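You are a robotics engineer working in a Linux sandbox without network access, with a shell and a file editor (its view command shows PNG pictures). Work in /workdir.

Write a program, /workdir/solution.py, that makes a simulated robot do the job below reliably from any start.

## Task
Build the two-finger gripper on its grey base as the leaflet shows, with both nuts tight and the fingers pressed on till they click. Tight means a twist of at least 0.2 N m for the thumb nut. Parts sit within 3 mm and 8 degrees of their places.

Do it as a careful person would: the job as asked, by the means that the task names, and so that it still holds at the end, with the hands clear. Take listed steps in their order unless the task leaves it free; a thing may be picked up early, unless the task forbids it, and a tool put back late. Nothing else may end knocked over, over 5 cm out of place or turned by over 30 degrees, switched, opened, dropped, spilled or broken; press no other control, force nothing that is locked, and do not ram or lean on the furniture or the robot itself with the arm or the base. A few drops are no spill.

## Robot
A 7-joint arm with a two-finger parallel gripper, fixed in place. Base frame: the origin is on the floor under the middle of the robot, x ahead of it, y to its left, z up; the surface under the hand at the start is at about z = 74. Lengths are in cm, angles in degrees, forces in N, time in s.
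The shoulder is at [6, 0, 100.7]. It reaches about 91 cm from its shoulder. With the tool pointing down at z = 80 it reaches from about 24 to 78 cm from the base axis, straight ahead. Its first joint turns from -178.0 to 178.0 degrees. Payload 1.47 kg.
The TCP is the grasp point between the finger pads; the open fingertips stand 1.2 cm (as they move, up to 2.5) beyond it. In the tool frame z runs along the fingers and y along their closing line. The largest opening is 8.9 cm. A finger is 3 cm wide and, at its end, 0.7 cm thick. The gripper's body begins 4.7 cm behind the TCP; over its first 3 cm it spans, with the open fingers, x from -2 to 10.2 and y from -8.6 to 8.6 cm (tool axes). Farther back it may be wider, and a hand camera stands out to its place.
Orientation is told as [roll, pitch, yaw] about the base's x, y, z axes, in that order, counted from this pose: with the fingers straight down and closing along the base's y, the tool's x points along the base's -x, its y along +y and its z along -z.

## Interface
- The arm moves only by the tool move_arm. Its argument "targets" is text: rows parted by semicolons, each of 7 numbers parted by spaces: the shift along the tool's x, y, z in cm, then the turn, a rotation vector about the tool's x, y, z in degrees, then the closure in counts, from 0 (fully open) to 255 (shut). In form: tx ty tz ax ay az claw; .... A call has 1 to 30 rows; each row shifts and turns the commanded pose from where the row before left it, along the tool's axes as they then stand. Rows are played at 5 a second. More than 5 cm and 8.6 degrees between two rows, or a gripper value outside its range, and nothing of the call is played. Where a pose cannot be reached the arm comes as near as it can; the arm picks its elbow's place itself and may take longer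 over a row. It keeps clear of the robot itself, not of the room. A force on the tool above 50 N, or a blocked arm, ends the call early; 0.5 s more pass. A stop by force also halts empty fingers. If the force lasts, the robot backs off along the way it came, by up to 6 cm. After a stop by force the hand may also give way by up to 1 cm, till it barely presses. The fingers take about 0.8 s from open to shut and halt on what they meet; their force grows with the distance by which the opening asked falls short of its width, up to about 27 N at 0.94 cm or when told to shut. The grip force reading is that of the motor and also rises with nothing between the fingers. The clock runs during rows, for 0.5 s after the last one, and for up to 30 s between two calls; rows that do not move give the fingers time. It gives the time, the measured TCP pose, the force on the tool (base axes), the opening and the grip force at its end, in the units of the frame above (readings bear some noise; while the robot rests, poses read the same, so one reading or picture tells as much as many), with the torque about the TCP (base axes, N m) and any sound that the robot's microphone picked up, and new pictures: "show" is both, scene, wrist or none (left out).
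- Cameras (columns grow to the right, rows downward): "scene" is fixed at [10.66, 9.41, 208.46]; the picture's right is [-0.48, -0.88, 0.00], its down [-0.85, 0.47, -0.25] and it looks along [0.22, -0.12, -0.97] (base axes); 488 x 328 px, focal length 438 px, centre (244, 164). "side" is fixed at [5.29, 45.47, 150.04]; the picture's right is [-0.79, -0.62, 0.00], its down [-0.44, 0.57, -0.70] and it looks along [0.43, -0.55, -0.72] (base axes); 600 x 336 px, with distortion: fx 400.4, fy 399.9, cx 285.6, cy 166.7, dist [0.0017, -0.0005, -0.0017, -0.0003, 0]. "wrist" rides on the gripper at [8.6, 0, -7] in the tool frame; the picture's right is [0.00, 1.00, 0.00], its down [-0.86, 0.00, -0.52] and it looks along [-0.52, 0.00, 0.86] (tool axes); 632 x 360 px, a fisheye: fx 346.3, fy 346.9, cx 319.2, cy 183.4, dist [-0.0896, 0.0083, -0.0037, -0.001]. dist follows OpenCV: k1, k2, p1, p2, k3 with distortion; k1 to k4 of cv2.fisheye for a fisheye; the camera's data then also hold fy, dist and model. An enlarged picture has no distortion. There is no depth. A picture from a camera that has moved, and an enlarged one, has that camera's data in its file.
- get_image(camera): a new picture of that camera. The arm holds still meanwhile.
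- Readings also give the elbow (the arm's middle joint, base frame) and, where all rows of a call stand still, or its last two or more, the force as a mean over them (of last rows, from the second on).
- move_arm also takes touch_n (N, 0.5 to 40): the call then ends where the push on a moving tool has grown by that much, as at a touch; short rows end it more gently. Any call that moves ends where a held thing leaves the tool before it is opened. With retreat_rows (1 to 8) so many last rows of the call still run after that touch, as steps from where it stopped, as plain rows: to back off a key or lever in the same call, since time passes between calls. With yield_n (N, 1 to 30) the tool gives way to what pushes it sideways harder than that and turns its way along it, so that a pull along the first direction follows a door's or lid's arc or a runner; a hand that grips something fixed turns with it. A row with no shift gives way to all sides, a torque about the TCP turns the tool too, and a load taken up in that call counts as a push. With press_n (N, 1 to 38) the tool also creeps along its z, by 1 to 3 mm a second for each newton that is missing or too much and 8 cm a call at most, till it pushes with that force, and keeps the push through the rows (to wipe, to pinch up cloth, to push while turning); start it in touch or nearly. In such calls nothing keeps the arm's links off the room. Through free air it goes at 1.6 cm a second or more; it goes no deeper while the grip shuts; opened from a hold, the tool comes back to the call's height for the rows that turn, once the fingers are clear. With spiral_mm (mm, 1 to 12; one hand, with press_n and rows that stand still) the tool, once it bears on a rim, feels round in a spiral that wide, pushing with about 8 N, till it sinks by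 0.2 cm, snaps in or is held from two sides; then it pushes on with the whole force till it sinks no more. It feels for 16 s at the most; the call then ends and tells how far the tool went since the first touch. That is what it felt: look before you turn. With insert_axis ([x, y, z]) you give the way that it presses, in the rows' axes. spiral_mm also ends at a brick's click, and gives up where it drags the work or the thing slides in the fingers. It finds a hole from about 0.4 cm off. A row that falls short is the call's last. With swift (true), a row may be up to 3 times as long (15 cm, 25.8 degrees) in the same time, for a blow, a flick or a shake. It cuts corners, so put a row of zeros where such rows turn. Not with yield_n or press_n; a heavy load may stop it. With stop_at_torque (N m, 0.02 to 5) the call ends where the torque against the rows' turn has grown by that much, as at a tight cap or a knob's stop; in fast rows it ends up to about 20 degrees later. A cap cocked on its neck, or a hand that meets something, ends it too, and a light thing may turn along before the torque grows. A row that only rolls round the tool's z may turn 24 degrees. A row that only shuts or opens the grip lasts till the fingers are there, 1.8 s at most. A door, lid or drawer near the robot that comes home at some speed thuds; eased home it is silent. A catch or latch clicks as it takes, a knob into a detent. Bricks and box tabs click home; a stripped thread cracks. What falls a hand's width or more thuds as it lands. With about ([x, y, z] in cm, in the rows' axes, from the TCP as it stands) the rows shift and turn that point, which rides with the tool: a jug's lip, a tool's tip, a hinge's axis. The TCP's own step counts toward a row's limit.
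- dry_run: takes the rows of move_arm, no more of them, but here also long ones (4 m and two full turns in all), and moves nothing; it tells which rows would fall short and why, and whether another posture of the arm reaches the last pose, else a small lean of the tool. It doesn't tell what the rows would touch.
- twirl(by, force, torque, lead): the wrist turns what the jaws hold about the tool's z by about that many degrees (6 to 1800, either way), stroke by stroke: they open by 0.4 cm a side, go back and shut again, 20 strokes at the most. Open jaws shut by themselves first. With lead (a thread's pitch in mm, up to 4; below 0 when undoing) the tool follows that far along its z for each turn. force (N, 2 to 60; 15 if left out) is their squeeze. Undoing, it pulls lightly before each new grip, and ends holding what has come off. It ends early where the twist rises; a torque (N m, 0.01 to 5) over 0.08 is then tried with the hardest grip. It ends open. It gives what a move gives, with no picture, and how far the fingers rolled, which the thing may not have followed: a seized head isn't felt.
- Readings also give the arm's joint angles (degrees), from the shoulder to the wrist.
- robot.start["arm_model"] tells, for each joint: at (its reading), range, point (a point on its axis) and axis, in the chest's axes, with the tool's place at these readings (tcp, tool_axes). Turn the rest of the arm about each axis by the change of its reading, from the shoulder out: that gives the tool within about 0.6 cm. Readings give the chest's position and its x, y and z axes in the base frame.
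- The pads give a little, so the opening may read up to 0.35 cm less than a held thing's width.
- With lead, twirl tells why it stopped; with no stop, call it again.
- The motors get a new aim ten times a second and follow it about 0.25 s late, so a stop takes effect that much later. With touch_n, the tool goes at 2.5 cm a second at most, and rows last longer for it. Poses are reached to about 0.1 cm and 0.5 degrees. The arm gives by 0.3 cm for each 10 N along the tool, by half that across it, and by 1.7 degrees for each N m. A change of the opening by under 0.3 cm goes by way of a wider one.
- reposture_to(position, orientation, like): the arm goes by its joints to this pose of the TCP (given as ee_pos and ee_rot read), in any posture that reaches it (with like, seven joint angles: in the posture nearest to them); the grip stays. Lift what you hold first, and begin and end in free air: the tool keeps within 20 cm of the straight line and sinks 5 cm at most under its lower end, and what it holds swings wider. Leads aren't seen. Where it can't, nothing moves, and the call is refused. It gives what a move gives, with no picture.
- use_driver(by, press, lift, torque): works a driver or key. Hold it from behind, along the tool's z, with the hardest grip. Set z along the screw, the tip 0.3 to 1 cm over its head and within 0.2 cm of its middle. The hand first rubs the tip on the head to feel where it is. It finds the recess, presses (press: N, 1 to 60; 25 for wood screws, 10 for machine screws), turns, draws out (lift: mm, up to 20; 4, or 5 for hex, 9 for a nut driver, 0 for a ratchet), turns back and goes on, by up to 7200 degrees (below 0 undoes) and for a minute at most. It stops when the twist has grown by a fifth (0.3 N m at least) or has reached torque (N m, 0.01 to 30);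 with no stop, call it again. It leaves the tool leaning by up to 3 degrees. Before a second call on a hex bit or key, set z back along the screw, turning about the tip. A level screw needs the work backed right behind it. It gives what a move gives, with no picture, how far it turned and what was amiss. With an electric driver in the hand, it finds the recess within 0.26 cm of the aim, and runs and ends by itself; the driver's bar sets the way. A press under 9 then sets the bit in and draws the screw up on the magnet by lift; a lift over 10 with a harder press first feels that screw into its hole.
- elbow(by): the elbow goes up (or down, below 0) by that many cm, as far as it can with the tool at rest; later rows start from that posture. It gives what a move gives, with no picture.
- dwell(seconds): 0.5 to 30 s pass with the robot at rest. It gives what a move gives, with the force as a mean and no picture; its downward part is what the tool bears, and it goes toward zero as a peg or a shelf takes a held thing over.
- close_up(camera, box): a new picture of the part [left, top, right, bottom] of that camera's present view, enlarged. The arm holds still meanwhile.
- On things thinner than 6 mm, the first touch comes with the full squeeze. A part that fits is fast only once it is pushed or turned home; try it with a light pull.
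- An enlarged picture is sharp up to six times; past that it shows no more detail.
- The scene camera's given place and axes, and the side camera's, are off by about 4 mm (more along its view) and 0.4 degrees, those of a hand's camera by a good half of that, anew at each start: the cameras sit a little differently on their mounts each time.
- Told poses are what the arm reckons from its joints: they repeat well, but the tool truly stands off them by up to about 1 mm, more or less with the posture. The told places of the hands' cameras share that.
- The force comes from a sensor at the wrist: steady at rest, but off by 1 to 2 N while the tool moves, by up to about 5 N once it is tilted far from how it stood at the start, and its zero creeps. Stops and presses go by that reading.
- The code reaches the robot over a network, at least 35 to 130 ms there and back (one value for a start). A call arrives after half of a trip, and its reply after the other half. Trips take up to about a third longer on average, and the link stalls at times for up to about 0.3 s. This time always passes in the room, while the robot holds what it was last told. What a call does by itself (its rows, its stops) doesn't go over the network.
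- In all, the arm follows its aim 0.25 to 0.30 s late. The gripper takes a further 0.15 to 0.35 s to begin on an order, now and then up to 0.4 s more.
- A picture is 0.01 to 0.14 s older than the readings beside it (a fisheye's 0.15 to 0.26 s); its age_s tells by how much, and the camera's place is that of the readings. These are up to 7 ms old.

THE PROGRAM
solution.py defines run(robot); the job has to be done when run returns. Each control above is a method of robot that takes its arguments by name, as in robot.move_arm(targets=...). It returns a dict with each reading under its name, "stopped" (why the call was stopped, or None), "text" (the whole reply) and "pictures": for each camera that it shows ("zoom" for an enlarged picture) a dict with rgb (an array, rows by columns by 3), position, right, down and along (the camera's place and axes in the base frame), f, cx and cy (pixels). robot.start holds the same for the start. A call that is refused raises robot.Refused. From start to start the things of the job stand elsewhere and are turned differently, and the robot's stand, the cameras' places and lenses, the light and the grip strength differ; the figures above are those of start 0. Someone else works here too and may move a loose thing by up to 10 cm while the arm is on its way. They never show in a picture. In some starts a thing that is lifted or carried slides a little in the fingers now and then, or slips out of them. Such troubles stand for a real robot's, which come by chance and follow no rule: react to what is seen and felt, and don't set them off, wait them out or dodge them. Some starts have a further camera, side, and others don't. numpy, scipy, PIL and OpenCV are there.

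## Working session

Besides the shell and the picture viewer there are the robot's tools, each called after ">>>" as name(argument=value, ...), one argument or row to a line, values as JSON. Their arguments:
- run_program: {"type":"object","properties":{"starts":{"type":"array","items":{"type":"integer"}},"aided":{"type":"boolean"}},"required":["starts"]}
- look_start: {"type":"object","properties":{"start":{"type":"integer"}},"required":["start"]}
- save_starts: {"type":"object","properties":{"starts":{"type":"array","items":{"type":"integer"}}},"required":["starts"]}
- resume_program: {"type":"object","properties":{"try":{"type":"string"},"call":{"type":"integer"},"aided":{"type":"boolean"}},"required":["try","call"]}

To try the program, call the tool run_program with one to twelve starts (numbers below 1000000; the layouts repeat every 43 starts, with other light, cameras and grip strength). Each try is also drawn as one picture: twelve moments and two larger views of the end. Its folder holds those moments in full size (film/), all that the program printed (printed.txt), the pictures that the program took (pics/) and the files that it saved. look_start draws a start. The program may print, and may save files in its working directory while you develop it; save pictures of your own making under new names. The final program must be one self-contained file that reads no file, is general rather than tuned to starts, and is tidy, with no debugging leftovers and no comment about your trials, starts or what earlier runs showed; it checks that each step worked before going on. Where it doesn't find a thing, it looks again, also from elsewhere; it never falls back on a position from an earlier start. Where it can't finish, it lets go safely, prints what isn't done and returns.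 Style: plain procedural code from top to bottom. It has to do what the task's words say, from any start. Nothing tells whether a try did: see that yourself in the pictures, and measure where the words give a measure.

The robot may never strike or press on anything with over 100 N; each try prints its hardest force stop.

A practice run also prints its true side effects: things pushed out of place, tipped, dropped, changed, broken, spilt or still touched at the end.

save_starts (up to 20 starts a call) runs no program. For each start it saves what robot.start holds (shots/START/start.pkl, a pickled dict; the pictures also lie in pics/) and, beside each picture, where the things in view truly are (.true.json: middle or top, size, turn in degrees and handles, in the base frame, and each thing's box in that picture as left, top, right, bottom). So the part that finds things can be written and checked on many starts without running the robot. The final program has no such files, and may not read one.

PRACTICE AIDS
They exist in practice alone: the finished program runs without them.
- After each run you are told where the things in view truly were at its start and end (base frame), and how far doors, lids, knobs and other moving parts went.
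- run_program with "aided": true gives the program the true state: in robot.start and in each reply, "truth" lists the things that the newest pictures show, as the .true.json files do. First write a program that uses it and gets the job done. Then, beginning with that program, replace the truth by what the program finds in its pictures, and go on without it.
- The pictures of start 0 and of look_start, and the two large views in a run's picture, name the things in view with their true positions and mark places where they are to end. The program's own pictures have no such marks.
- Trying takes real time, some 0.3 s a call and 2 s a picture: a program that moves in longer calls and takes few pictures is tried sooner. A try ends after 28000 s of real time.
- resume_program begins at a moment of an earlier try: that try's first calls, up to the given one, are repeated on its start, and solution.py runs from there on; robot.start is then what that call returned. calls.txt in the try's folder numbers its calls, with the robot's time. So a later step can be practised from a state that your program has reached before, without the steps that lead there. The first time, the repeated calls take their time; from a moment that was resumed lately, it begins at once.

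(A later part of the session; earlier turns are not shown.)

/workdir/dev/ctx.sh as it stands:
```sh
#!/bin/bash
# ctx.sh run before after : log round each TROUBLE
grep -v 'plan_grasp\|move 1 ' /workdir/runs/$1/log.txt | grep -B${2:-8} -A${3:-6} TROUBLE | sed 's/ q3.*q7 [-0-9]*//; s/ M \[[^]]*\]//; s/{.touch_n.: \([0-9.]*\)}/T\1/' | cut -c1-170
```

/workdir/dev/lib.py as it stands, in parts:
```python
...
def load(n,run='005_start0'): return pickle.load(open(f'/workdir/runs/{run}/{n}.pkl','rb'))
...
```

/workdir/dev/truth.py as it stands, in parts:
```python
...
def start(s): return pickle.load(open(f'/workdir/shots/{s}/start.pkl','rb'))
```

>>> run_program(
  starts=[2,9,10,11,13,15,16,17],
  aided=true,
)

```text
start 2: the program ran to its end; ended at 1090 s after 526 calls; force stops 0; side effects: none; picture: runs/025_start2/film.png
truly, at the start (base frame, cm): gear motor middle [53.4, 63.9, 76.8], turned 131.0 degrees; gear case middle [31.8, 67.4, 74.9], turned -149.0 degrees; brass pinion middle [44.5, 36.4, 75.1], turned 17.0 degrees; slotted cover middle [68.7, 42.6, 75.4], turned -39.0 degrees; spacer tube middle [38.8, 53.9, 75.8], turned 58.0 degrees; guide roller middle [64.0, 22.4, 74.6], turned 6.0 degrees; toothed slide middle [49.7, 31.0, 75.6], turned 98.0 degrees; finger sleeve middle [34.6, 51.6, 75.2], turned -20.0 degrees; spacer tube middle [27.1, 56.0, 75.8], turned -42.0 degrees; guide roller middle [13.6, 58.1, 74.6], turned 127.0 degrees; toothed slide middle [38.3, 33.2, 75.6], turned -56.0 degrees; finger sleeve middle [30.0, 46.1, 75.2], turned -70.0 degrees; thumb nut middle [43.0, 42.6, 75.2], turned 7.0 degrees; gripper finger middle [73.0, 16.7, 77.1], turned -135.0 degrees; thumb nut middle [37.8, 62.4, 75.2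], turned 75.0 degrees; gripper finger middle [17.6, 51.0, 77.1], turned 32.0 degrees
truly, at the end (base frame, cm): gear motor middle [50.2, 47.4, 77.8], turned -136.0 degrees; gear case middle [50.2, 47.4, 79.5], turned -45.0 degrees; brass pinion middle [50.2, 47.4, 80.3], turned 130.0 degrees; slotted cover middle [50.2, 47.4, 80.6], turned 135.0 degrees; spacer tube middle [46.2, 51.4, 76.8], turned 164.0 degrees; guide roller middle [46.3, 51.3, 79.8], turned 124.0 degrees; toothed slide middle [50.6, 49.5, 80.8], turned -45.0 degrees; finger sleeve middle [49.0, 48.6, 86.4], turned -45.0 degrees; spacer tube middle [54.2, 43.4, 76.8], turned -162.0 degrees; guide roller middle [54.2, 43.4, 79.7], turned -9.0 degrees; toothed slide middle [49.8, 45.4, 80.7], turned 135.0 degrees; finger sleeve middle [51.4, 46.1, 86.4], turned 135.0 degrees; thumb nut middle [46.2, 51.3, 82.0], turned -77.0 degrees; gripper finger middle [49.7, 49.3, 84.1], turned -44.0 degrees; thumb nut middle [54.2, 43.4, 82.0], turned -84.0 degrees; gripper finger middle [50.7, 45.5, 84.1], turned 135.0 degrees
Trying again: the fingers meet something on the way to the cover.
Trying again: the fingers meet something on the way to the cover.
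The gripper is built.

start 9: the program ran to its end; ended at 1074 s after 523 calls; force stops 0; side effects: none; picture: runs/025_start9/film.png
truly, at the start (base frame, cm): gear motor middle [43.2, 49.5, 76.8], turned -22.0 degrees; gear case middle [59.5, 53.0, 74.9], turned -68.0 degrees; brass pinion middle [56.9, 28.1, 75.1], turned -170.0 degrees; slotted cover middle [77.4, 24.0, 75.4], turned -54.0 degrees; spacer tube middle [30.1, 54.9, 75.8], turned -97.0 degrees; guide roller middle [45.4, 39.2, 74.6], turned -161.0 degrees; toothed slide middle [55.2, 21.4, 75.6], turned -36.0 degrees; finger sleeve middle [40.6, 31.4, 75.2], turned -69.0 degrees; spacer tube middle [28.4, 45.5, 75.8], turned 30.0 degrees; guide roller middle [36.6, 63.4, 74.6], turned -131.0 degrees; toothed slide middle [61.7, 21.0, 75.6], turned -35.0 degrees; finger sleeve middle [38.3, 43.1, 75.2], turned -34.0 degrees; thumb nut middle [48.3, 25.4, 75.2], turned 55.0 degrees; gripper finger middle [75.7, 38.4, 77.1], turned 99.0 degrees; thumb nut middle [32.8, 41.3, 75.2], turned -46.0 degrees; gripper finger middle [67.6, 32.5, 77.1], turned -20.0 degrees
truly, at the end (base frame, cm): gear motor middle [57.3, 40.3, 77.8], turned -135.0 degrees; gear case middle [57.3, 40.3, 79.5], turned 135.0 degrees; brass pinion middle [57.3, 40.3, 80.3], turned -135.0 degrees; slotted cover middle [57.3, 40.3, 80.6], turned -45.0 degrees; spacer tube middle [53.3, 44.3, 76.8], turned -22.0 degrees; guide roller middle [61.2, 36.3, 79.8], turned 79.0 degrees; toothed slide middle [57.0, 38.2, 80.8], turned 134.0 degrees; finger sleeve middle [56.1, 41.5, 86.4], turned -45.0 degrees; spacer tube middle [61.3, 36.3, 76.8], turned -120.0 degrees; guide roller middle [53.3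, 44.2, 79.7], turned -56.0 degrees; toothed slide middle [57.7, 42.4, 80.7], turned -45.0 degrees; finger sleeve middle [58.6, 39.0, 86.4], turned -45.0 degrees; thumb nut middle [61.2, 36.3, 82.0], turned -25.0 degrees; gripper finger middle [57.9, 38.3, 84.1], turned 135.0 degrees; thumb nut middle [53.3, 44.3, 82.0], turned -44.0 degrees; gripper finger middle [56.8, 42.2, 84.1], turned -44.0 degrees
Trying again: the fingers meet something on the way to the cover.
The gripper is built.

start 10: the program ran to its end; ended at 1009 s after 505 calls; force stops 0; side effects: none; picture: runs/025_start10/film.png
truly, at the start (base frame, cm): gear motor middle [51.1, 22.0, 76.8], turned -161.0 degrees; gear case middle [36.7, 45.4, 74.9], turned -85.0 degrees; brass pinion middle [82.1, 29.4, 75.1], turned 118.0 degrees; slotted cover middle [77.3, 20.4, 75.4], turned -48.0 degrees; spacer tube middle [45.0, 50.3, 75.8], turned 40.0 degrees; guide roller middle [29.3, 55.2, 74.6], turned 131.0 degrees; toothed slide middle [61.1, 13.9, 75.6], turned -146.0 degrees; finger sleeve middle [43.3, 28.0, 75.2], turned -50.0 degrees; spacer tube middle [46.5, 31.5, 75.8], turned 170.0 degrees; guide roller middle [39.8, 25.2, 74.6], turned -31.0 degrees; toothed slide middle [72.8, 5.7, 75.6], turned 48.0 degrees; finger sleeve middle [36.5, 31.6, 75.2], turned -50.0 degrees; thumb nut middle [59.1, 21.3, 75.2], turned -144.0 degrees; gripper finger middle [68.9, 39.6, 77.1], turned 83.0 degrees; thumb nut middle [44.9, 18.5, 75.2], turned 27.0 degrees; gripper finger middle [54.3, 16.2, 77.1], turned 174.0 degrees
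truly, at the end (base frame, cm): gear motor middle [57.3, 33.2, 77.8], turned 45.0 degrees; gear case middle [57.3, 33.2, 79.5], turned 135.0 degrees; brass pinion middle [57.3, 33.2, 80.3], turned 49.0 degrees; slotted cover middle [57.3, 33.3, 80.6], turned -45.0 degrees; spacer tube middle [53.3, 37.2, 76.8], turned 130.0 degrees; toothed slide middle [57.1, 31.1, 80.8], turned 135.0 degrees; finger sleeve middle [56.1, 34.5, 86.4], turned -45.0 degrees; spacer tube middle [61.3, 29.2, 76.8], turned 81.0 degrees; guide roller middle [61.2, 29.3, 79.8], turned -106.0 degrees; toothed slide middle [57.6, 35.4, 80.7], turned -45.0 degrees; finger sleeve middle [58.6, 31.9, 86.4], turned -44.0 degrees; thumb nut middle [61.2, 29.3, 82.0], turned -73.0 degrees; gripper finger middle [56.7, 35.2, 84.1], turned -44.0 degrees; thumb nut middle [53.3, 37.2, 82.0], turned 48.0 degrees; gripper finger middle [58.0, 31.2, 84.1], turned 136.0 degrees; leaflet middle [80.3, 51.3, 87.3], turned -45.0 degrees
The gripper is built.

start 11: the program ran to its end; ended at 432 s after 270 calls; force stops 10, the hardest at 50 N; side effects: none; picture: runs/025_start11/film.png
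truly, at the start (base frame, cm): gear motor middle [31.9, 53.1, 76.8], turned -75.0 degrees; gear case middle [44.2, 59.0, 74.9], turned -178.0 degrees; brass pinion middle [46.2, 27.3, 75.1], turned 51.0 degrees; slotted cover middle [68.3, 35.4, 75.4], turned -24.0 degrees; spacer tube middle [32.1, 29.4, 75.8], turned -167.0 degrees; guide roller middle [53.3, 33.6, 74.6], turned -155.0 degrees; toothed slide middle [62.2, 23.4, 75.6], turned 55.0 degrees; finger sleeve middle [38.8, 39.8, 75.2], turned -46.0 degrees; spacer tube middle [27.6, 62.7, 75.8], turned -132.0 degrees; guide roller middle [17.6, 66.4, 74.6], turned 54.0 degrees; toothed slide middle [43.9, 34.8, 75.6], turned 73.0 degrees; finger sleeve middle [28.7, 39.0, 75.2], turned -15.0 degrees; thumb nut middle [33.9, 69.5, 75.2], turned -155.0 degrees; gripper finger middle [56.4, 54.0, 77.1], turned 150.0 degrees; thumb nut middle [21.3, 54.6, 75.2], turned -142.0 degrees; gripper finger middle [21.5, 45.4, 77.1], turned 52.0 degrees
truly, at the end (base frame, cm): gear motor middle [46.7, 43.9, 77.8], turned -45.0 degrees; gear case middle [46.7, 43.9, 79.5], turned -45.0 degrees; brass pinion middle [46.2, 27.3, 75.1], turned 51.0 degrees; slotted cover middle [68.3, 35.4, 75.4], turned -24.0 degrees; spacer tube middle [42.7, 47.8, 76.8], turned -77.0 degrees; guide roller middle [42.7, 47.8, 79.8], turned 25.0 degrees; toothed slide middle [62.2, 23.4, 75.6], turned 55.0 degrees; finger sleeve middle [38.8, 39.8, 75.2], turned -46.0 degrees; spacer tube middle [50.7, 39.9, 76.8], turned 109.0 degrees; guide roller middle [72.2, -2.8, 74.6], turned -91.0 degrees; toothed slide middle [43.9, 34.8, 75.6], turned 73.0 degrees; finger sleeve middle [28.7, 39.0, 75.2], turned -15.0 degrees; thumb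 nut middle [33.9, 69.5, 75.2], turned -155.0 degrees; gripper finger middle [56.4, 54.0, 77.1], turned 150.0 degrees; thumb nut middle [21.3, 54.6, 75.2], turned -142.0 degrees; gripper finger middle [21.5, 45.4, 77.1], turned 52.0 degrees
Trying again: the roller has slipped out of the fingers.
Trying again: the arm doesn't get there.
Trying again: the arm doesn't get there.
Trying again: the arm doesn't get there.
Trying again: the arm doesn't get there.
Trying again: the arm doesn't get there.
Trying again: the arm doesn't get there.
Trying again: the arm doesn't get there.
Trying again: the arm doesn't get there.
Trying again: the arm doesn't get there.
Trying again: the arm doesn't get there.
Trying again: the arm doesn't get there.
Trying again: the arm doesn't get there.
Trying again: the arm doesn't get there.
Stopped: a roller can't be built in. Not done: roller, pinion, slide, cover, nut, finger, sleeve.

start 13: the program ran to its end; ended at 1038 s after 531 calls; force stops 1, the hardest at 63 N; side effects: none; picture: runs/025_start13/film.png
truly, at the start (base frame, cm): gear motor middle [58.0, 46.1, 76.8], turned -111.0 degrees; gear case middle [46.1, 53.1, 74.9], turned -177.0 degrees; brass pinion middle [59.5, 9.3, 75.1], turned 10.0 degrees; slotted cover middle [76.4, 25.1, 75.4], turned -15.0 degrees; spacer tube middle [61.7, 38.7, 75.8], turned -44.0 degrees; guide roller middle [49.6, 24.3, 74.6], turned -29.0 degrees; toothed slide middle [45.1, 19.8, 75.6], turned 71.0 degrees; finger sleeve middle [39.2, 27.5, 75.2], turned -48.0 degrees; spacer tube middle [38.8, 41.7, 75.8], turned 166.0 degrees; guide roller middle [29.2, 47.6, 74.6], turned 47.0 degrees; toothed slide middle [68.2, 10.1, 75.6], turned 44.0 degrees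; finger sleeve middle [34.4, 30.2, 75.2], turned -15.0 degrees; thumb nut middle [23.5, 48.8, 75.2], turned 164.0 degrees; gripper finger middle [32.5, 23.2, 77.1], turned -170.0 degrees; thumb nut middle [28.0, 55.9, 75.2], turned 53.0 degrees; gripper finger middle [23.9, 33.8, 77.1], turned 162.0 degrees
truly, at the end (base frame, cm): gear motor middle [50.2, 33.3, 77.8], turned -135.0 degrees; gear case middle [50.2, 33.3, 79.5], turned 135.0 degrees; brass pinion middle [50.2, 33.3, 80.3], turned -45.0 degrees; slotted cover middle [50.2, 33.2, 80.6], turned -45.0 degrees; spacer tube middle [54.2, 29.2, 76.8], turned -119.0 degrees; guide roller middle [54.2, 29.3, 79.8], turned -82.0 degrees; toothed slide middle [50.5, 35.3, 80.7], turned -46.0 degrees; finger sleeve middle [49.0, 34.5, 86.4], turned -45.0 degrees; spacer tube middle [46.2, 37.2, 76.8], turned -104.0 degrees; guide roller middle [46.2, 37.1, 79.7], turned 168.0 degrees; toothed slide middle [49.9, 31.2, 80.8], turned 135.0 degrees; finger sleeve middle [51.5, 32.0, 86.4], turned 135.0 degrees; thumb nut middle [54.2, 29.3, 82.0], turned 71.0 degrees; gripper finger middle [50.8, 31.3, 84.1], turned 135.0 degrees; thumb nut middle [46.2, 37.2, 82.0], turned 25.0 degrees; gripper finger middle [49.6, 35.2, 84.1], turned -45.0 degrees
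Trying again: the arm doesn't get there.
The gripper is built.

start 15: the program ran to its end; ended at 1362 s after 695 calls; force stops 0; side effects: none; picture: runs/025_start15/film.png
truly, at the start (base frame, cm): gear motor middle [31.1, 49.7, 76.8], turned -108.0 degrees; gear case middle [52.6, 45.0, 74.9], turned -52.0 degrees; brass pinion middle [63.8, 11.1, 75.1], turned -179.0 degrees; slotted cover middle [72.9, 29.8, 75.4], turned -37.0 degrees; spacer tube middle [14.9, 44.9, 75.8], turned -43.0 degrees; guide roller middle [42.1, 32.8, 74.6], turned -103.0 degrees; toothed slide middle [64.5, 22.1, 75.6], turned 103.0 degrees; finger sleeve middle [34.6, 32.5, 75.2], turned -62.0 degrees; spacer tube middle [21.4, 46.6, 75.8], turned -87.0 degrees; guide roller middle [36.5, 62.4, 74.6], turned -156.0 degrees; toothed slide middle [56.1, 4.1, 75.6], turned -132.0 degrees; finger sleeve middle [28.7, 41.4, 75.2], turned -16.0 degrees; thumb nut middle [18.1, 39.8, 75.2], turned -155.0 degrees; gripper finger middle [28.2, 56.7, 77.1], turned -153.0 degrees; thumb nut middle [28.1, 22.0, 75.2], turned 129.0 degrees; gripper finger middle [46.5, 12.4, 77.1], turned 10.0 degrees
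truly, at the end (base frame, cm): gear motor middle [46.7, 36.8, 77.8], turned 135.0 degrees; gear case middle [46.6, 36.8, 79.5], turned 135.0 degrees; brass pinion middle [46.7, 36.8, 80.3], turned 138.0 degrees; slotted cover middle [46.7, 36.8, 80.6], turned -45.0 degrees; spacer tube middle [42.7, 40.7, 76.8], turned 2.0 degrees; guide roller middle [50.6, 32.8, 79.8], turned -140.0 degrees; toothed slide middle [46.4, 34.6, 80.8], turned 135.0 degrees; finger sleeve middle [48.0, 35.4, 86.4], turned -44.0 degrees; spacer tube middle [50.6, 32.8, 76.8], turned 153.0 degrees; guide roller middle [42.7, 40.7, 79.7], turned -81.0 degrees; toothed slide middle [47.0, 38.9, 80.7], turned -45.0 degrees; finger sleeve middle [45.3, 38.1, 86.4], turned 135.0 degrees; thumb nut middle [42.7, 40.7, 82.0], turned -178.0 degrees; gripper finger middle [47.3, 34.7, 84.1], turned 137.0 degrees; thumb nut middle [50.6, 32.8, 82.0], turned 46.0 degrees; gripper finger middle [46.0, 38.7, 84.1], turned -46.0 degrees
Trying again: the slide has slipped out of the fingers.
Trying again: the fingers meet something on the way to the cover.
Trying again: the fingers meet something on the way to the cover.
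Trying again: the fingers meet something on the way to the cover.
Trying again: the fingers meet something on the way to the cover.
Trying again: the nut is no longer where it was.
Trying again: the sleeve has slipped out of the fingers.
Trying again: the sleeve has slipped out of the fingers.
The gripper is built.

start 16: the program ran to its end; ended at 1244 s after 436 calls; force stops 0; side effects: none; picture: runs/025_start16/film.png
truly, at the start (base frame, cm): gear motor middle [27.3, 59.0, 76.8], turned 5.0 degrees; gear case middle [42.3, 62.5, 74.9], turned -41.0 degrees; brass pinion middle [57.2, 18.1, 75.1], turned 104.0 degrees; slotted cover middle [69.5, 34.2, 75.4], turned -47.0 degrees; spacer tube middle [28.8, 50.5, 75.8], turned -3.0 degrees; guide roller middle [45.5, 24.2, 74.6], turned -67.0 degrees; toothed slide middle [59.8, 30.8, 75.6], turned 115.0 degrees; finger sleeve middle [34.3, 55.2, 75.2], turned -74.0 degrees; spacer tube middle [25.6, 36.4, 75.8], turned 33.0 degrees; guide roller middle [33.3, 70.4, 74.6], turned 146.0 degrees; toothed slide middle [59.1, 46.5, 75.6], turned 24.0 degrees; finger sleeve middle [34.9, 41.3, 75.2], turned -39.0 degrees; thumb nut middle [18.8, 63.5, 75.2], turned 117.0 degrees; gripper finger middle [41.9, 29.0, 77.1], turned 154.0 degrees; thumb nut middle [23.5, 42.6, 75.2], turned 9.0 degrees; gripper finger middle [40.1, 50.8, 77.1], turned -11.0 degrees
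truly, at the end (base frame, cm): gear motor middle [46.7, 43.9, 77.8], turned 45.0 degrees; gear case middle [46.6, 43.8, 79.5], turned -45.0 degrees; brass pinion middle [46.7, 43.9, 80.3], turned -138.0 degrees; slotted cover middle [69.5, 34.2, 75.4], turned -47.0 degrees; spacer tube middle [42.7, 47.8, 76.8], turned 71.0 degrees; guide roller middle [42.7, 47.8, 79.8], turned 101.0 degrees; toothed slide middle [59.8, 30.8, 75.6], turned 115.0 degrees; finger sleeve middle [34.3, 55.2, 75.2], turned -74.0 degrees; spacer tube middle [50.7, 39.9, 76.8], turned -104.0 degrees; guide roller middle [50.6, 39.9, 79.8], turned 11.0 degrees; toothed slide middle [51.2, 25.2, 75.6], turned 29.0 degrees; finger sleeve middle [34.9, 41.3, 75.2], turned -39.0 degrees; thumb nut middle [18.8, 63.5, 75.2], turned 117.0 degrees; gripper finger middle [41.9, 29.0, 77.1], turned 154.0 degrees; thumb nut middle [23.5, 42.6, 75.2], turned 9.0 degrees; gripper finger middle [40.1, 50.8, 77.1], turned -11.0 degrees
Trying again: the slide doesn't go in.
Trying again: the slide doesn't go in.
Trying again: the slide doesn't go in.
Trying again: the slide doesn't go in.
Trying again: the slide doesn't go in.
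Trying again: the slide doesn't go in.
Trying again: the slide doesn't go in.
Trying again: the slide doesn't go in.
Stopped: a slide can't be built in. Not done: slide, cover, nut, finger, sleeve.

start 17: the program ran to its end; ended at 1123 s after 573 calls; force stops 0; side effects: none; picture: runs/025_start17/film.png
truly, at the start (base frame, cm): gear motor middle [38.7, 23.3, 76.8], turned 59.0 degrees; gear case middle [36.3, 68.8, 74.9], turned -119.0 degrees; brass pinion middle [27.0, 34.9, 75.1], turned -165.0 degrees; slotted cover middle [68.7, 32.3, 75.4], turned -19.0 degrees; spacer tube middle [25.7, 46.8, 75.8], turned -59.0 degrees; guide roller middle [33.2, 40.0, 74.6], turned -40.0 degrees; toothed slide middle [55.1, 50.0, 75.6], turned -35.0 degrees; finger sleeve middle [36.6, 36.5, 75.2], turned -38.0 degrees; spacer tube middle [18.9, 53.8, 75.8], turned 120.0 degrees; guide roller middle [42.9, 56.3, 74.6], turned -171.0 degrees; toothed slide middle [48.4, 22.2, 75.6], turned -56.0 degrees; finger sleeve middle [39.7, 33.2, 75.2], turned -27.0 degrees; thumb nut middle [44.0, 62.6, 75.2], turned -30.0 degrees; gripper finger middle [57.8, 18.4, 77.1], turned -93.0 degrees; thumb nut middle [28.9, 53.6, 75.2], turned 155.0 degrees; gripper finger middle [56.8, 27.1, 77.1], turned 139.0 degrees
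truly, at the end (base frame, cm): gear motor middle [46.7, 43.9, 77.8], turned 135.0 degrees; gear case middle [46.7, 43.9, 79.5], turned -45.0 degrees; brass pinion middle [46.7, 43.9, 80.3], turned -43.0 degrees; slotted cover middle [46.7, 43.8, 80.6], turned 135.0 degrees; spacer tube middle [42.7, 47.8, 76.8], turned 15.0 degrees; guide roller middle [50.6, 39.9, 79.7], turned 155.0 degrees; toothed slide middle [46.9, 46.0, 80.8], turned -45.0 degrees; finger sleeve middle [45.4, 45.2, 86.4], turned -45.0 degrees; spacer tube middle [50.6, 39.8, 76.8], turned 0.0 degrees; guide roller middle [42.7, 47.8, 79.8], turned -125.0 degrees; toothed slide middle [46.4, 41.8, 80.7], turned 134.0 degrees; finger sleeve middle [47.9, 42.6, 86.4], turned -46.0 degrees; thumb nut middle [42.7, 47.8, 82.0], turned 19.0 degrees; gripper finger middle [47.3, 41.9, 84.1], turned 136.0 degrees; thumb nut middle [50.6, 39.9, 82.0], turned 3.0 degrees; gripper finger middle [46.0, 45.9, 84.1], turned -44.0 degrees
Trying again: the case has slipped out of the fingers.
Trying again: the sleeve is no longer where it was.
The gripper is built.
```

```bash
cd /workdir; dev/ctx.sh 025_start13 9 6 | cut -c1-260; echo; dev/ctx.sh 025_start11 7 3 | grep -v TRUTH | head -60
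```

```text
[115 t188]   . move 2  -0.01 0.06 7.13 F [0.06, -0.03, -0.17] w 6.64 g 0.0 
[115 t188] confirm case 0
[116 t190]   . move 5  0.04 0.01 12.56 F [0.11, 0.12, 0.05] w 6.64 g 0.2 
[117 t190]    fit case v 33 0.67 [ 0.01 -0.05  0.03] [0.  0.  0.2]
[117 t190]    fit case v 33 0.67 [-0.04 -0.    0.02] [0. 0. 0.]
[117 t190] TRUTH case [0.1  0.07 5.63] yaw -180.0 tilt 0 [78.7, 80.4]
[117 t190] take roller
[117 t190]    -> 5.84 -7.55 3.27 | 29.7 29.7 -86.4 1.86 [0.  0.  0.2] False lean 38 stretch 29.6 danger 5
[118 t192]   . repo   8.49 -1.69 8.33 F [4.0, 6.6, -1.1] w 6.77 g 2.3 stops so far: 1, the hardest at 63 N / stopped: the force on the tool passed its limit at 63 N (the 
[118 t192] TROUBLE the arm doesn't get there
[118 t192] TRUTH case [0.1  0.07 5.63] yaw -180.0 tilt 0 [78.7, 80.4]
[119 t194]   . move 5  8.78 -1.99 12.91 F [0.02, -0.06, -0.19] w 6.68 g 0.1 stops so far: 1, the hardest at 63 N
[119 t194] find_again roller
[120 t195]   . move 2  8.78 -1.99 12.90 F [0.14, 0.02, -0.22] w 8.87 g 0.1 stops so far: 1, the hardest at 63 N
[121 t196]   . repo   7.72 -6.09 21.86 F [-0.3, 0.1, -0.2] w 8.87 g 0.1 stops so far: 1, the hardest at 63 N
[124 t199]   . repo   6.47 -4.77 21.86 F [0.2, 0.1, -0.5] w 8.87 g 0.0 stops so far: 1, the hardest at 63 N

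[138 t241]   . move 9 T5 -36.43 -4.74 2.84 F [0.01, 0.06, 0.01] w 3.25 g 0.0 
[139 t241]    fit roller v 39 0.80 [ 0.02  0.01 -0.02] [-0.2 -0.2  0.1]
[140 t243]   . move 2  -36.43 -4.74 2.84 F [-0.02, 0.01, -0.01] w 1.83 g 27.5 
[140 t243] build_in
[140 t243] line_up 1 0
[141 t245]   . move 8  -36.48 -4.79 12.84 F [-0.04, 0.02, 0.26] w 1.83 g 28.1 
[142 t248]   . repo   2.42 0.66 12.77 F [-0.3, 0.7, -1.1] w 0.0 g 20.8 heard: thud / stopped: the held thing left the tool
[142 t248] TROUBLE the roller has slipped out of the fingers
[143 t250]   . move 3  2.65 0.70 12.87 F [-0.07, -0.04, 0.08] w 0.0 g 20.3 
--
[162 t278] put_down
[162 t278] plan_put_down
[162 t278]    -> 41.30 -9.61 2.57 | 26.7 55.8 -46.3 lean 60 part tilt 0 danger 0
[163 t280]   . move 7  -11.72 2.10 12.94 F [-0.1, 0.56, -0.44] w 1.83 g 27.3 
[164 t281]   . repo   -11.67 2.08 19.00 F [0.0, 1.0, -0.6] w 1.83 g 28.0 
[165 t284]   . repo   40.83 -9.41 18.63 F [-0.5, -1.0, -0.1] w 1.83 g 28.2 the wrist leant on something, up to 12 N
[166 t285]   . repo   40.93 -9.28 18.31 F [-0.4, -1.0, 0.9] w 1.83 g 27.6 the wrist leant on something, up to 37 N / stops so far: 1 / stopped: the arm was blocked
[166 t285] TROUBLE the arm doesn't get there
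[167 t286]   . move 3  40.93 -9.28 18.31 F [-0.45, -1.05, 0.78] w 1.83 g 27.8 the wrist leant on something, up to 13 N / stops so far: 1
[167 t286] put_down
[167 t286] plan_put_down
[167 t286]    -> 41.30 -9.61 2.57 | 26.7 55.8 -46.3 lean 60 part tilt 0 danger 0
[168 t287]   . repo   40.86 -9.14 16.99 F [0.4, -1.4, 0.4] w 1.83 g 27.6 the wrist leant on something, up to 45 N / stops so far: 2 / stopped: the arm was blocked
[168 t287] TROUBLE the arm doesn't get there
[169 t288]   . move 3  40.88 -9.02 17.03 F [-0.54, -1.39, 0.66] w 1.83 g 28.1 the wrist leant on something, up to 13 N / stops so far: 2
[169 t288] put_down
[169 t288] plan_put_down
[169 t288]    -> 41.30 -9.61 2.57 | 26.7 55.8 -46.3 lean 60 part tilt 0 danger 0
[170 t289]   . repo   40.91 -9.30 13.47 F [-0.4, -1.2, 0.7] w 1.83 g 27.8 the wrist leant on something, up to 45 N / stops so far: 3 / stopped: the arm was blocked
[170 t289] TROUBLE the arm doesn't get there
[171 t290]   . move 3  40.92 -9.29 13.46 F [-0.55, -1.09, 0.44] w 1.83 g 28.2 the wrist leant on something, up to 8 N / stops so far: 3
--
[172 t292]   . repo   41.00 -9.34 12.98 F [-0.5, -1.3, 0.4] w 1.83 g 27.7 the wrist leant on something, up to 27 N / stops so far: 4 / stopped: the arm was blocked
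[173 t293]   . move 11 T5 41.01 -9.24 12.35 F [-1.2, -0.3, -0.7] w 1.83 g 27.9 the wrist leant on something, up to 24 N / stops so far: 5 / stopped in row 2: the arm was 
[174 t294]   . move 2  41.08 -9.31 12.42 F [-0.43, -1.32, 0.47] w 2.84 g 0.0 the wrist leant on something, up to 15 N / heard: thud / stops so far: 5
[175 t296]   . move 3  41.01 -9.28 12.50 F [-0.42, -1.18, 0.43] w 2.84 g 0.0 the wrist leant on something, up to 18 N / stops so far: 5
[175 t296] take roller
[175 t296]    -> 40.00 -8.00 2.71 | -0.0 -0.0 -126.2 1.86 [0.  0.  0.2] True lean 0 stretch 56.4 danger 0
[176 t296]   . repo   41.05 -9.32 12.92 F [-0.3, -1.3, 0.5] w 2.84 g 0.0 the wrist leant on something, up to 17 N / stops so far: 6 / stopped: the arm was blocked
[176 t296] TROUBLE the arm doesn't get there
[177 t298]   . move 3  40.96 -9.26 12.90 F [-0.28, -1.07, 0.67] w 2.84 g 0.1 stops so far: 6
--
[187 t311]    search roller tilt 0 3 views [0.63, 0.33, 0.3, 0.24] [ 51.1 -14.8   0.5]
[187 t311]    search roller tilt 90 3 views [0.51, 0.5, 0.49, 0.46] [ 51.1 -14.9   0.7]
[187 t311] take roller
[187 t311]    -> 51.05 -14.82 2.69 | -0.0 -0.0 -179.9 1.86 [0.  0.  0.2] True lean 0 stretch 58.7 danger 0
[188 t316]   . repo   48.70 -12.26 13.02 F [-10.4, 33.7, 5.1] w 8.87 g 0.1 stops so far: 6
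[188 t316] TROUBLE the arm doesn't get there
[189 t317]   . move 3  48.70 -12.30 13.01 F [-9.85, 33.52, 4.51] w 8.87 g 0.0 stops so far: 6
--
[197 t326]    search roller tilt 0 2 views [0.73, 0.15, 0.15, 0.14] [ 51.  -14.8   0.6]
[197 t326]    search roller tilt 90 2 views [0.54, 0.49, 0.48, 0.47] [ 51.2 -15.1   0.9]
[197 t326] take roller
[197 t326]    -> 51.01 -14.80 2.75 | -0.0 -0.0 -179.9 1.86 [0.  0.  0.2] True lean 0 stretch 58.6 danger 0
[198 t329]   . repo   50.36 -15.50 20.86 F [-0.7, 0.7, -0.1] w 8.87 g 0.1 stops so far: 7, the hardest at 50 N / stopped: the force on the tool passed its limit at 50 N (
[198 t329] TROUBLE the arm doesn't get there
[199 t330]   . move 3  50.26 -15.44 20.68 F [-3.31, 1.61, 1.2] w 8.87 g 0.0 stops so far: 7, the hardest at 50 N
--
[207 t341]    search roller tilt 0 2 views [0.73, 0.18, 0.18, 0.15] [ 51.  -14.8   0.6]
[207 t341]    search roller tilt 90 2 views [0.58, 0.57, 0.55, 0.49] [ 57.8 -22.4   0.9]
```

View /workdir/runs/025_start11/film.png

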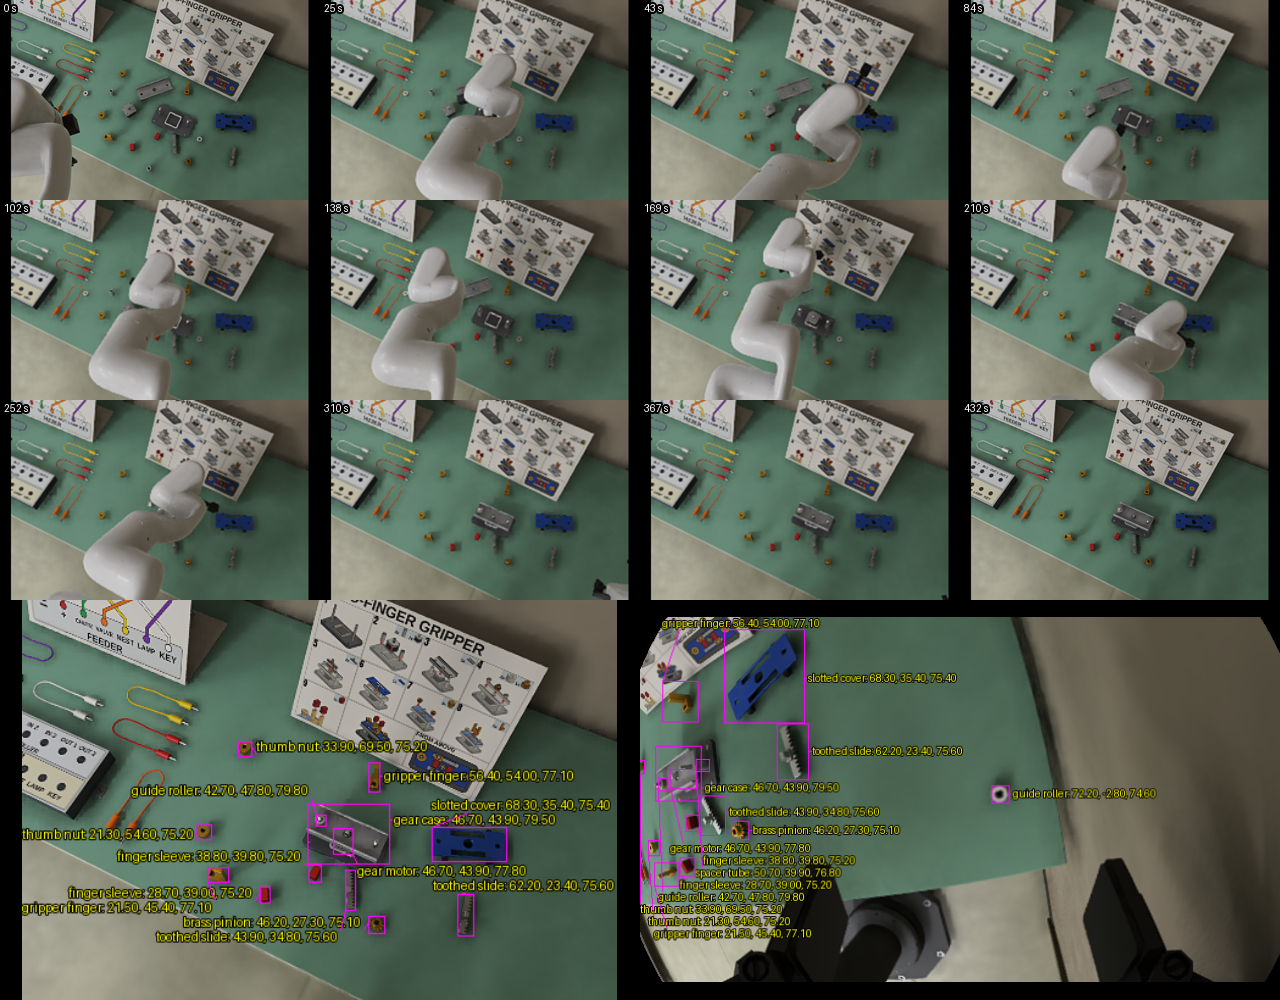

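```bash
cd /workdir; cat > dev/fk.py <<'E'
exec(open('/workdir/dev/lib.py').read())
S0=pickle.load(open('/workdir/shots/13/start.pkl','rb')); AM=S0['arm_model']
print(AM if len(sys.argv)>1 else '')
E
python dev/fk.py x | cut -c1-1800; grep -n '^\[11[6-9] ' runs/025_start13/log.txt | cut -c1-420
```

```text
{'at': [70.06, -2.81, 1.02, 102.63, 0.05, 80.21, -108.94], 'range': [[-175.0, 175.0], [-116.0, 118.0], [-175.0, 175.0], [-3.0, 181.0], [-175.0, 175.0], [-95.0, 178.0], [-175.0, 175.0]], 'point': [[6.0, 0.0, 0.0], [6.0, 0.0, 0.0], [5.51, -1.35, 29.26], [7.21, 3.61, 29.52], [18.58, 36.78, 31.32], [18.58, 36.78, 31.32], [21.04, 43.97, 21.61]], 'axis': [[0.0, 0.0, 1.0], [-0.9401, 0.341, 0.0], [-0.0167, -0.0461, 0.9988], [-0.946, 0.3243, -0.0009], [0.3197, 0.9321, -0.1705], [-0.9459, 0.3244, 0.0], [-0.0001, -0.0005, -1.0]], 'slides': [False, False, False, False, False, False, False], 'tcp': [21.04, 43.96, 6.63], 'tool_axes': [[-1.0, -0.0001, 0.0001], [-0.0001, 1.0, -0.0005], [-0.0001, -0.0005, -1.0]]}
178:[116 t190]   . move 5  0.04 0.01 12.56 F [0.11, 0.12, 0.05] M [-0.01, 0.04, 0.0] w 6.64 g 0.2 q3 -28 q7 72 
179:[117 t190]    fit case v 33 0.67 [ 0.01 -0.05  0.03] [0.  0.  0.2]
180:[117 t190]    fit case v 33 0.67 [-0.04 -0.    0.02] [0. 0. 0.]
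181:[117 t190] TRUTH case [0.1  0.07 5.63] yaw -180.0 tilt 0 [78.7, 80.4]
182:[117 t190] take roller
183:[117 t190] plan_grasp roller
184:[117 t190]    -> 5.84 -7.55 3.27 | 29.7 29.7 -86.4 1.86 [0.  0.  0.2] False lean 38 stretch 29.6 danger 5
185:[118 t192]   . repo   8.49 -1.69 8.33 F [4.0, 6.6, -1.1] M [-0.05, -0.01, -0.18] w 6.77 g 2.3 q3 16 q7 47 stops so far: 1, the hardest at 63 N / stopped: the force on the tool passed its limit at 63 N (the readings are from after the stop)
186:[118 t192] TROUBLE the arm doesn't get there
187:[118 t192] TRUTH case [0.1  0.07 5.63] yaw -180.0 tilt 0 [78.7, 80.4]
188:[119 t194]   . move 5  8.78 -1.99 12.91 F [0.02, -0.06, -0.19] M [0.01, 0.01, 0.0] w 6.68 g 0.1 q3 18 q7 43 stops so far: 1, the hardest at 63 N
189:[119 t194] find_again roller
```

```bash
cd /workdir; ls; wc -l src/*
```

```text
__pycache__
build.sh
dev
pics
runs
shots
solution.py
src
src_020
start0
   13 src/00_head.py
   72 src/05_const.py
  153 src/10_geometry.py
   51 src/15_models.py
   90 src/20_arm.py
  143 src/30_vision.py
  108 src/35_search.py
  151 src/40_finding.py
  199 src/50_planning.py
  108 src/60_handling.py
  188 src/62_building.py
   47 src/65_fasten.py
  106 src/70_run.py
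 1429 total
```

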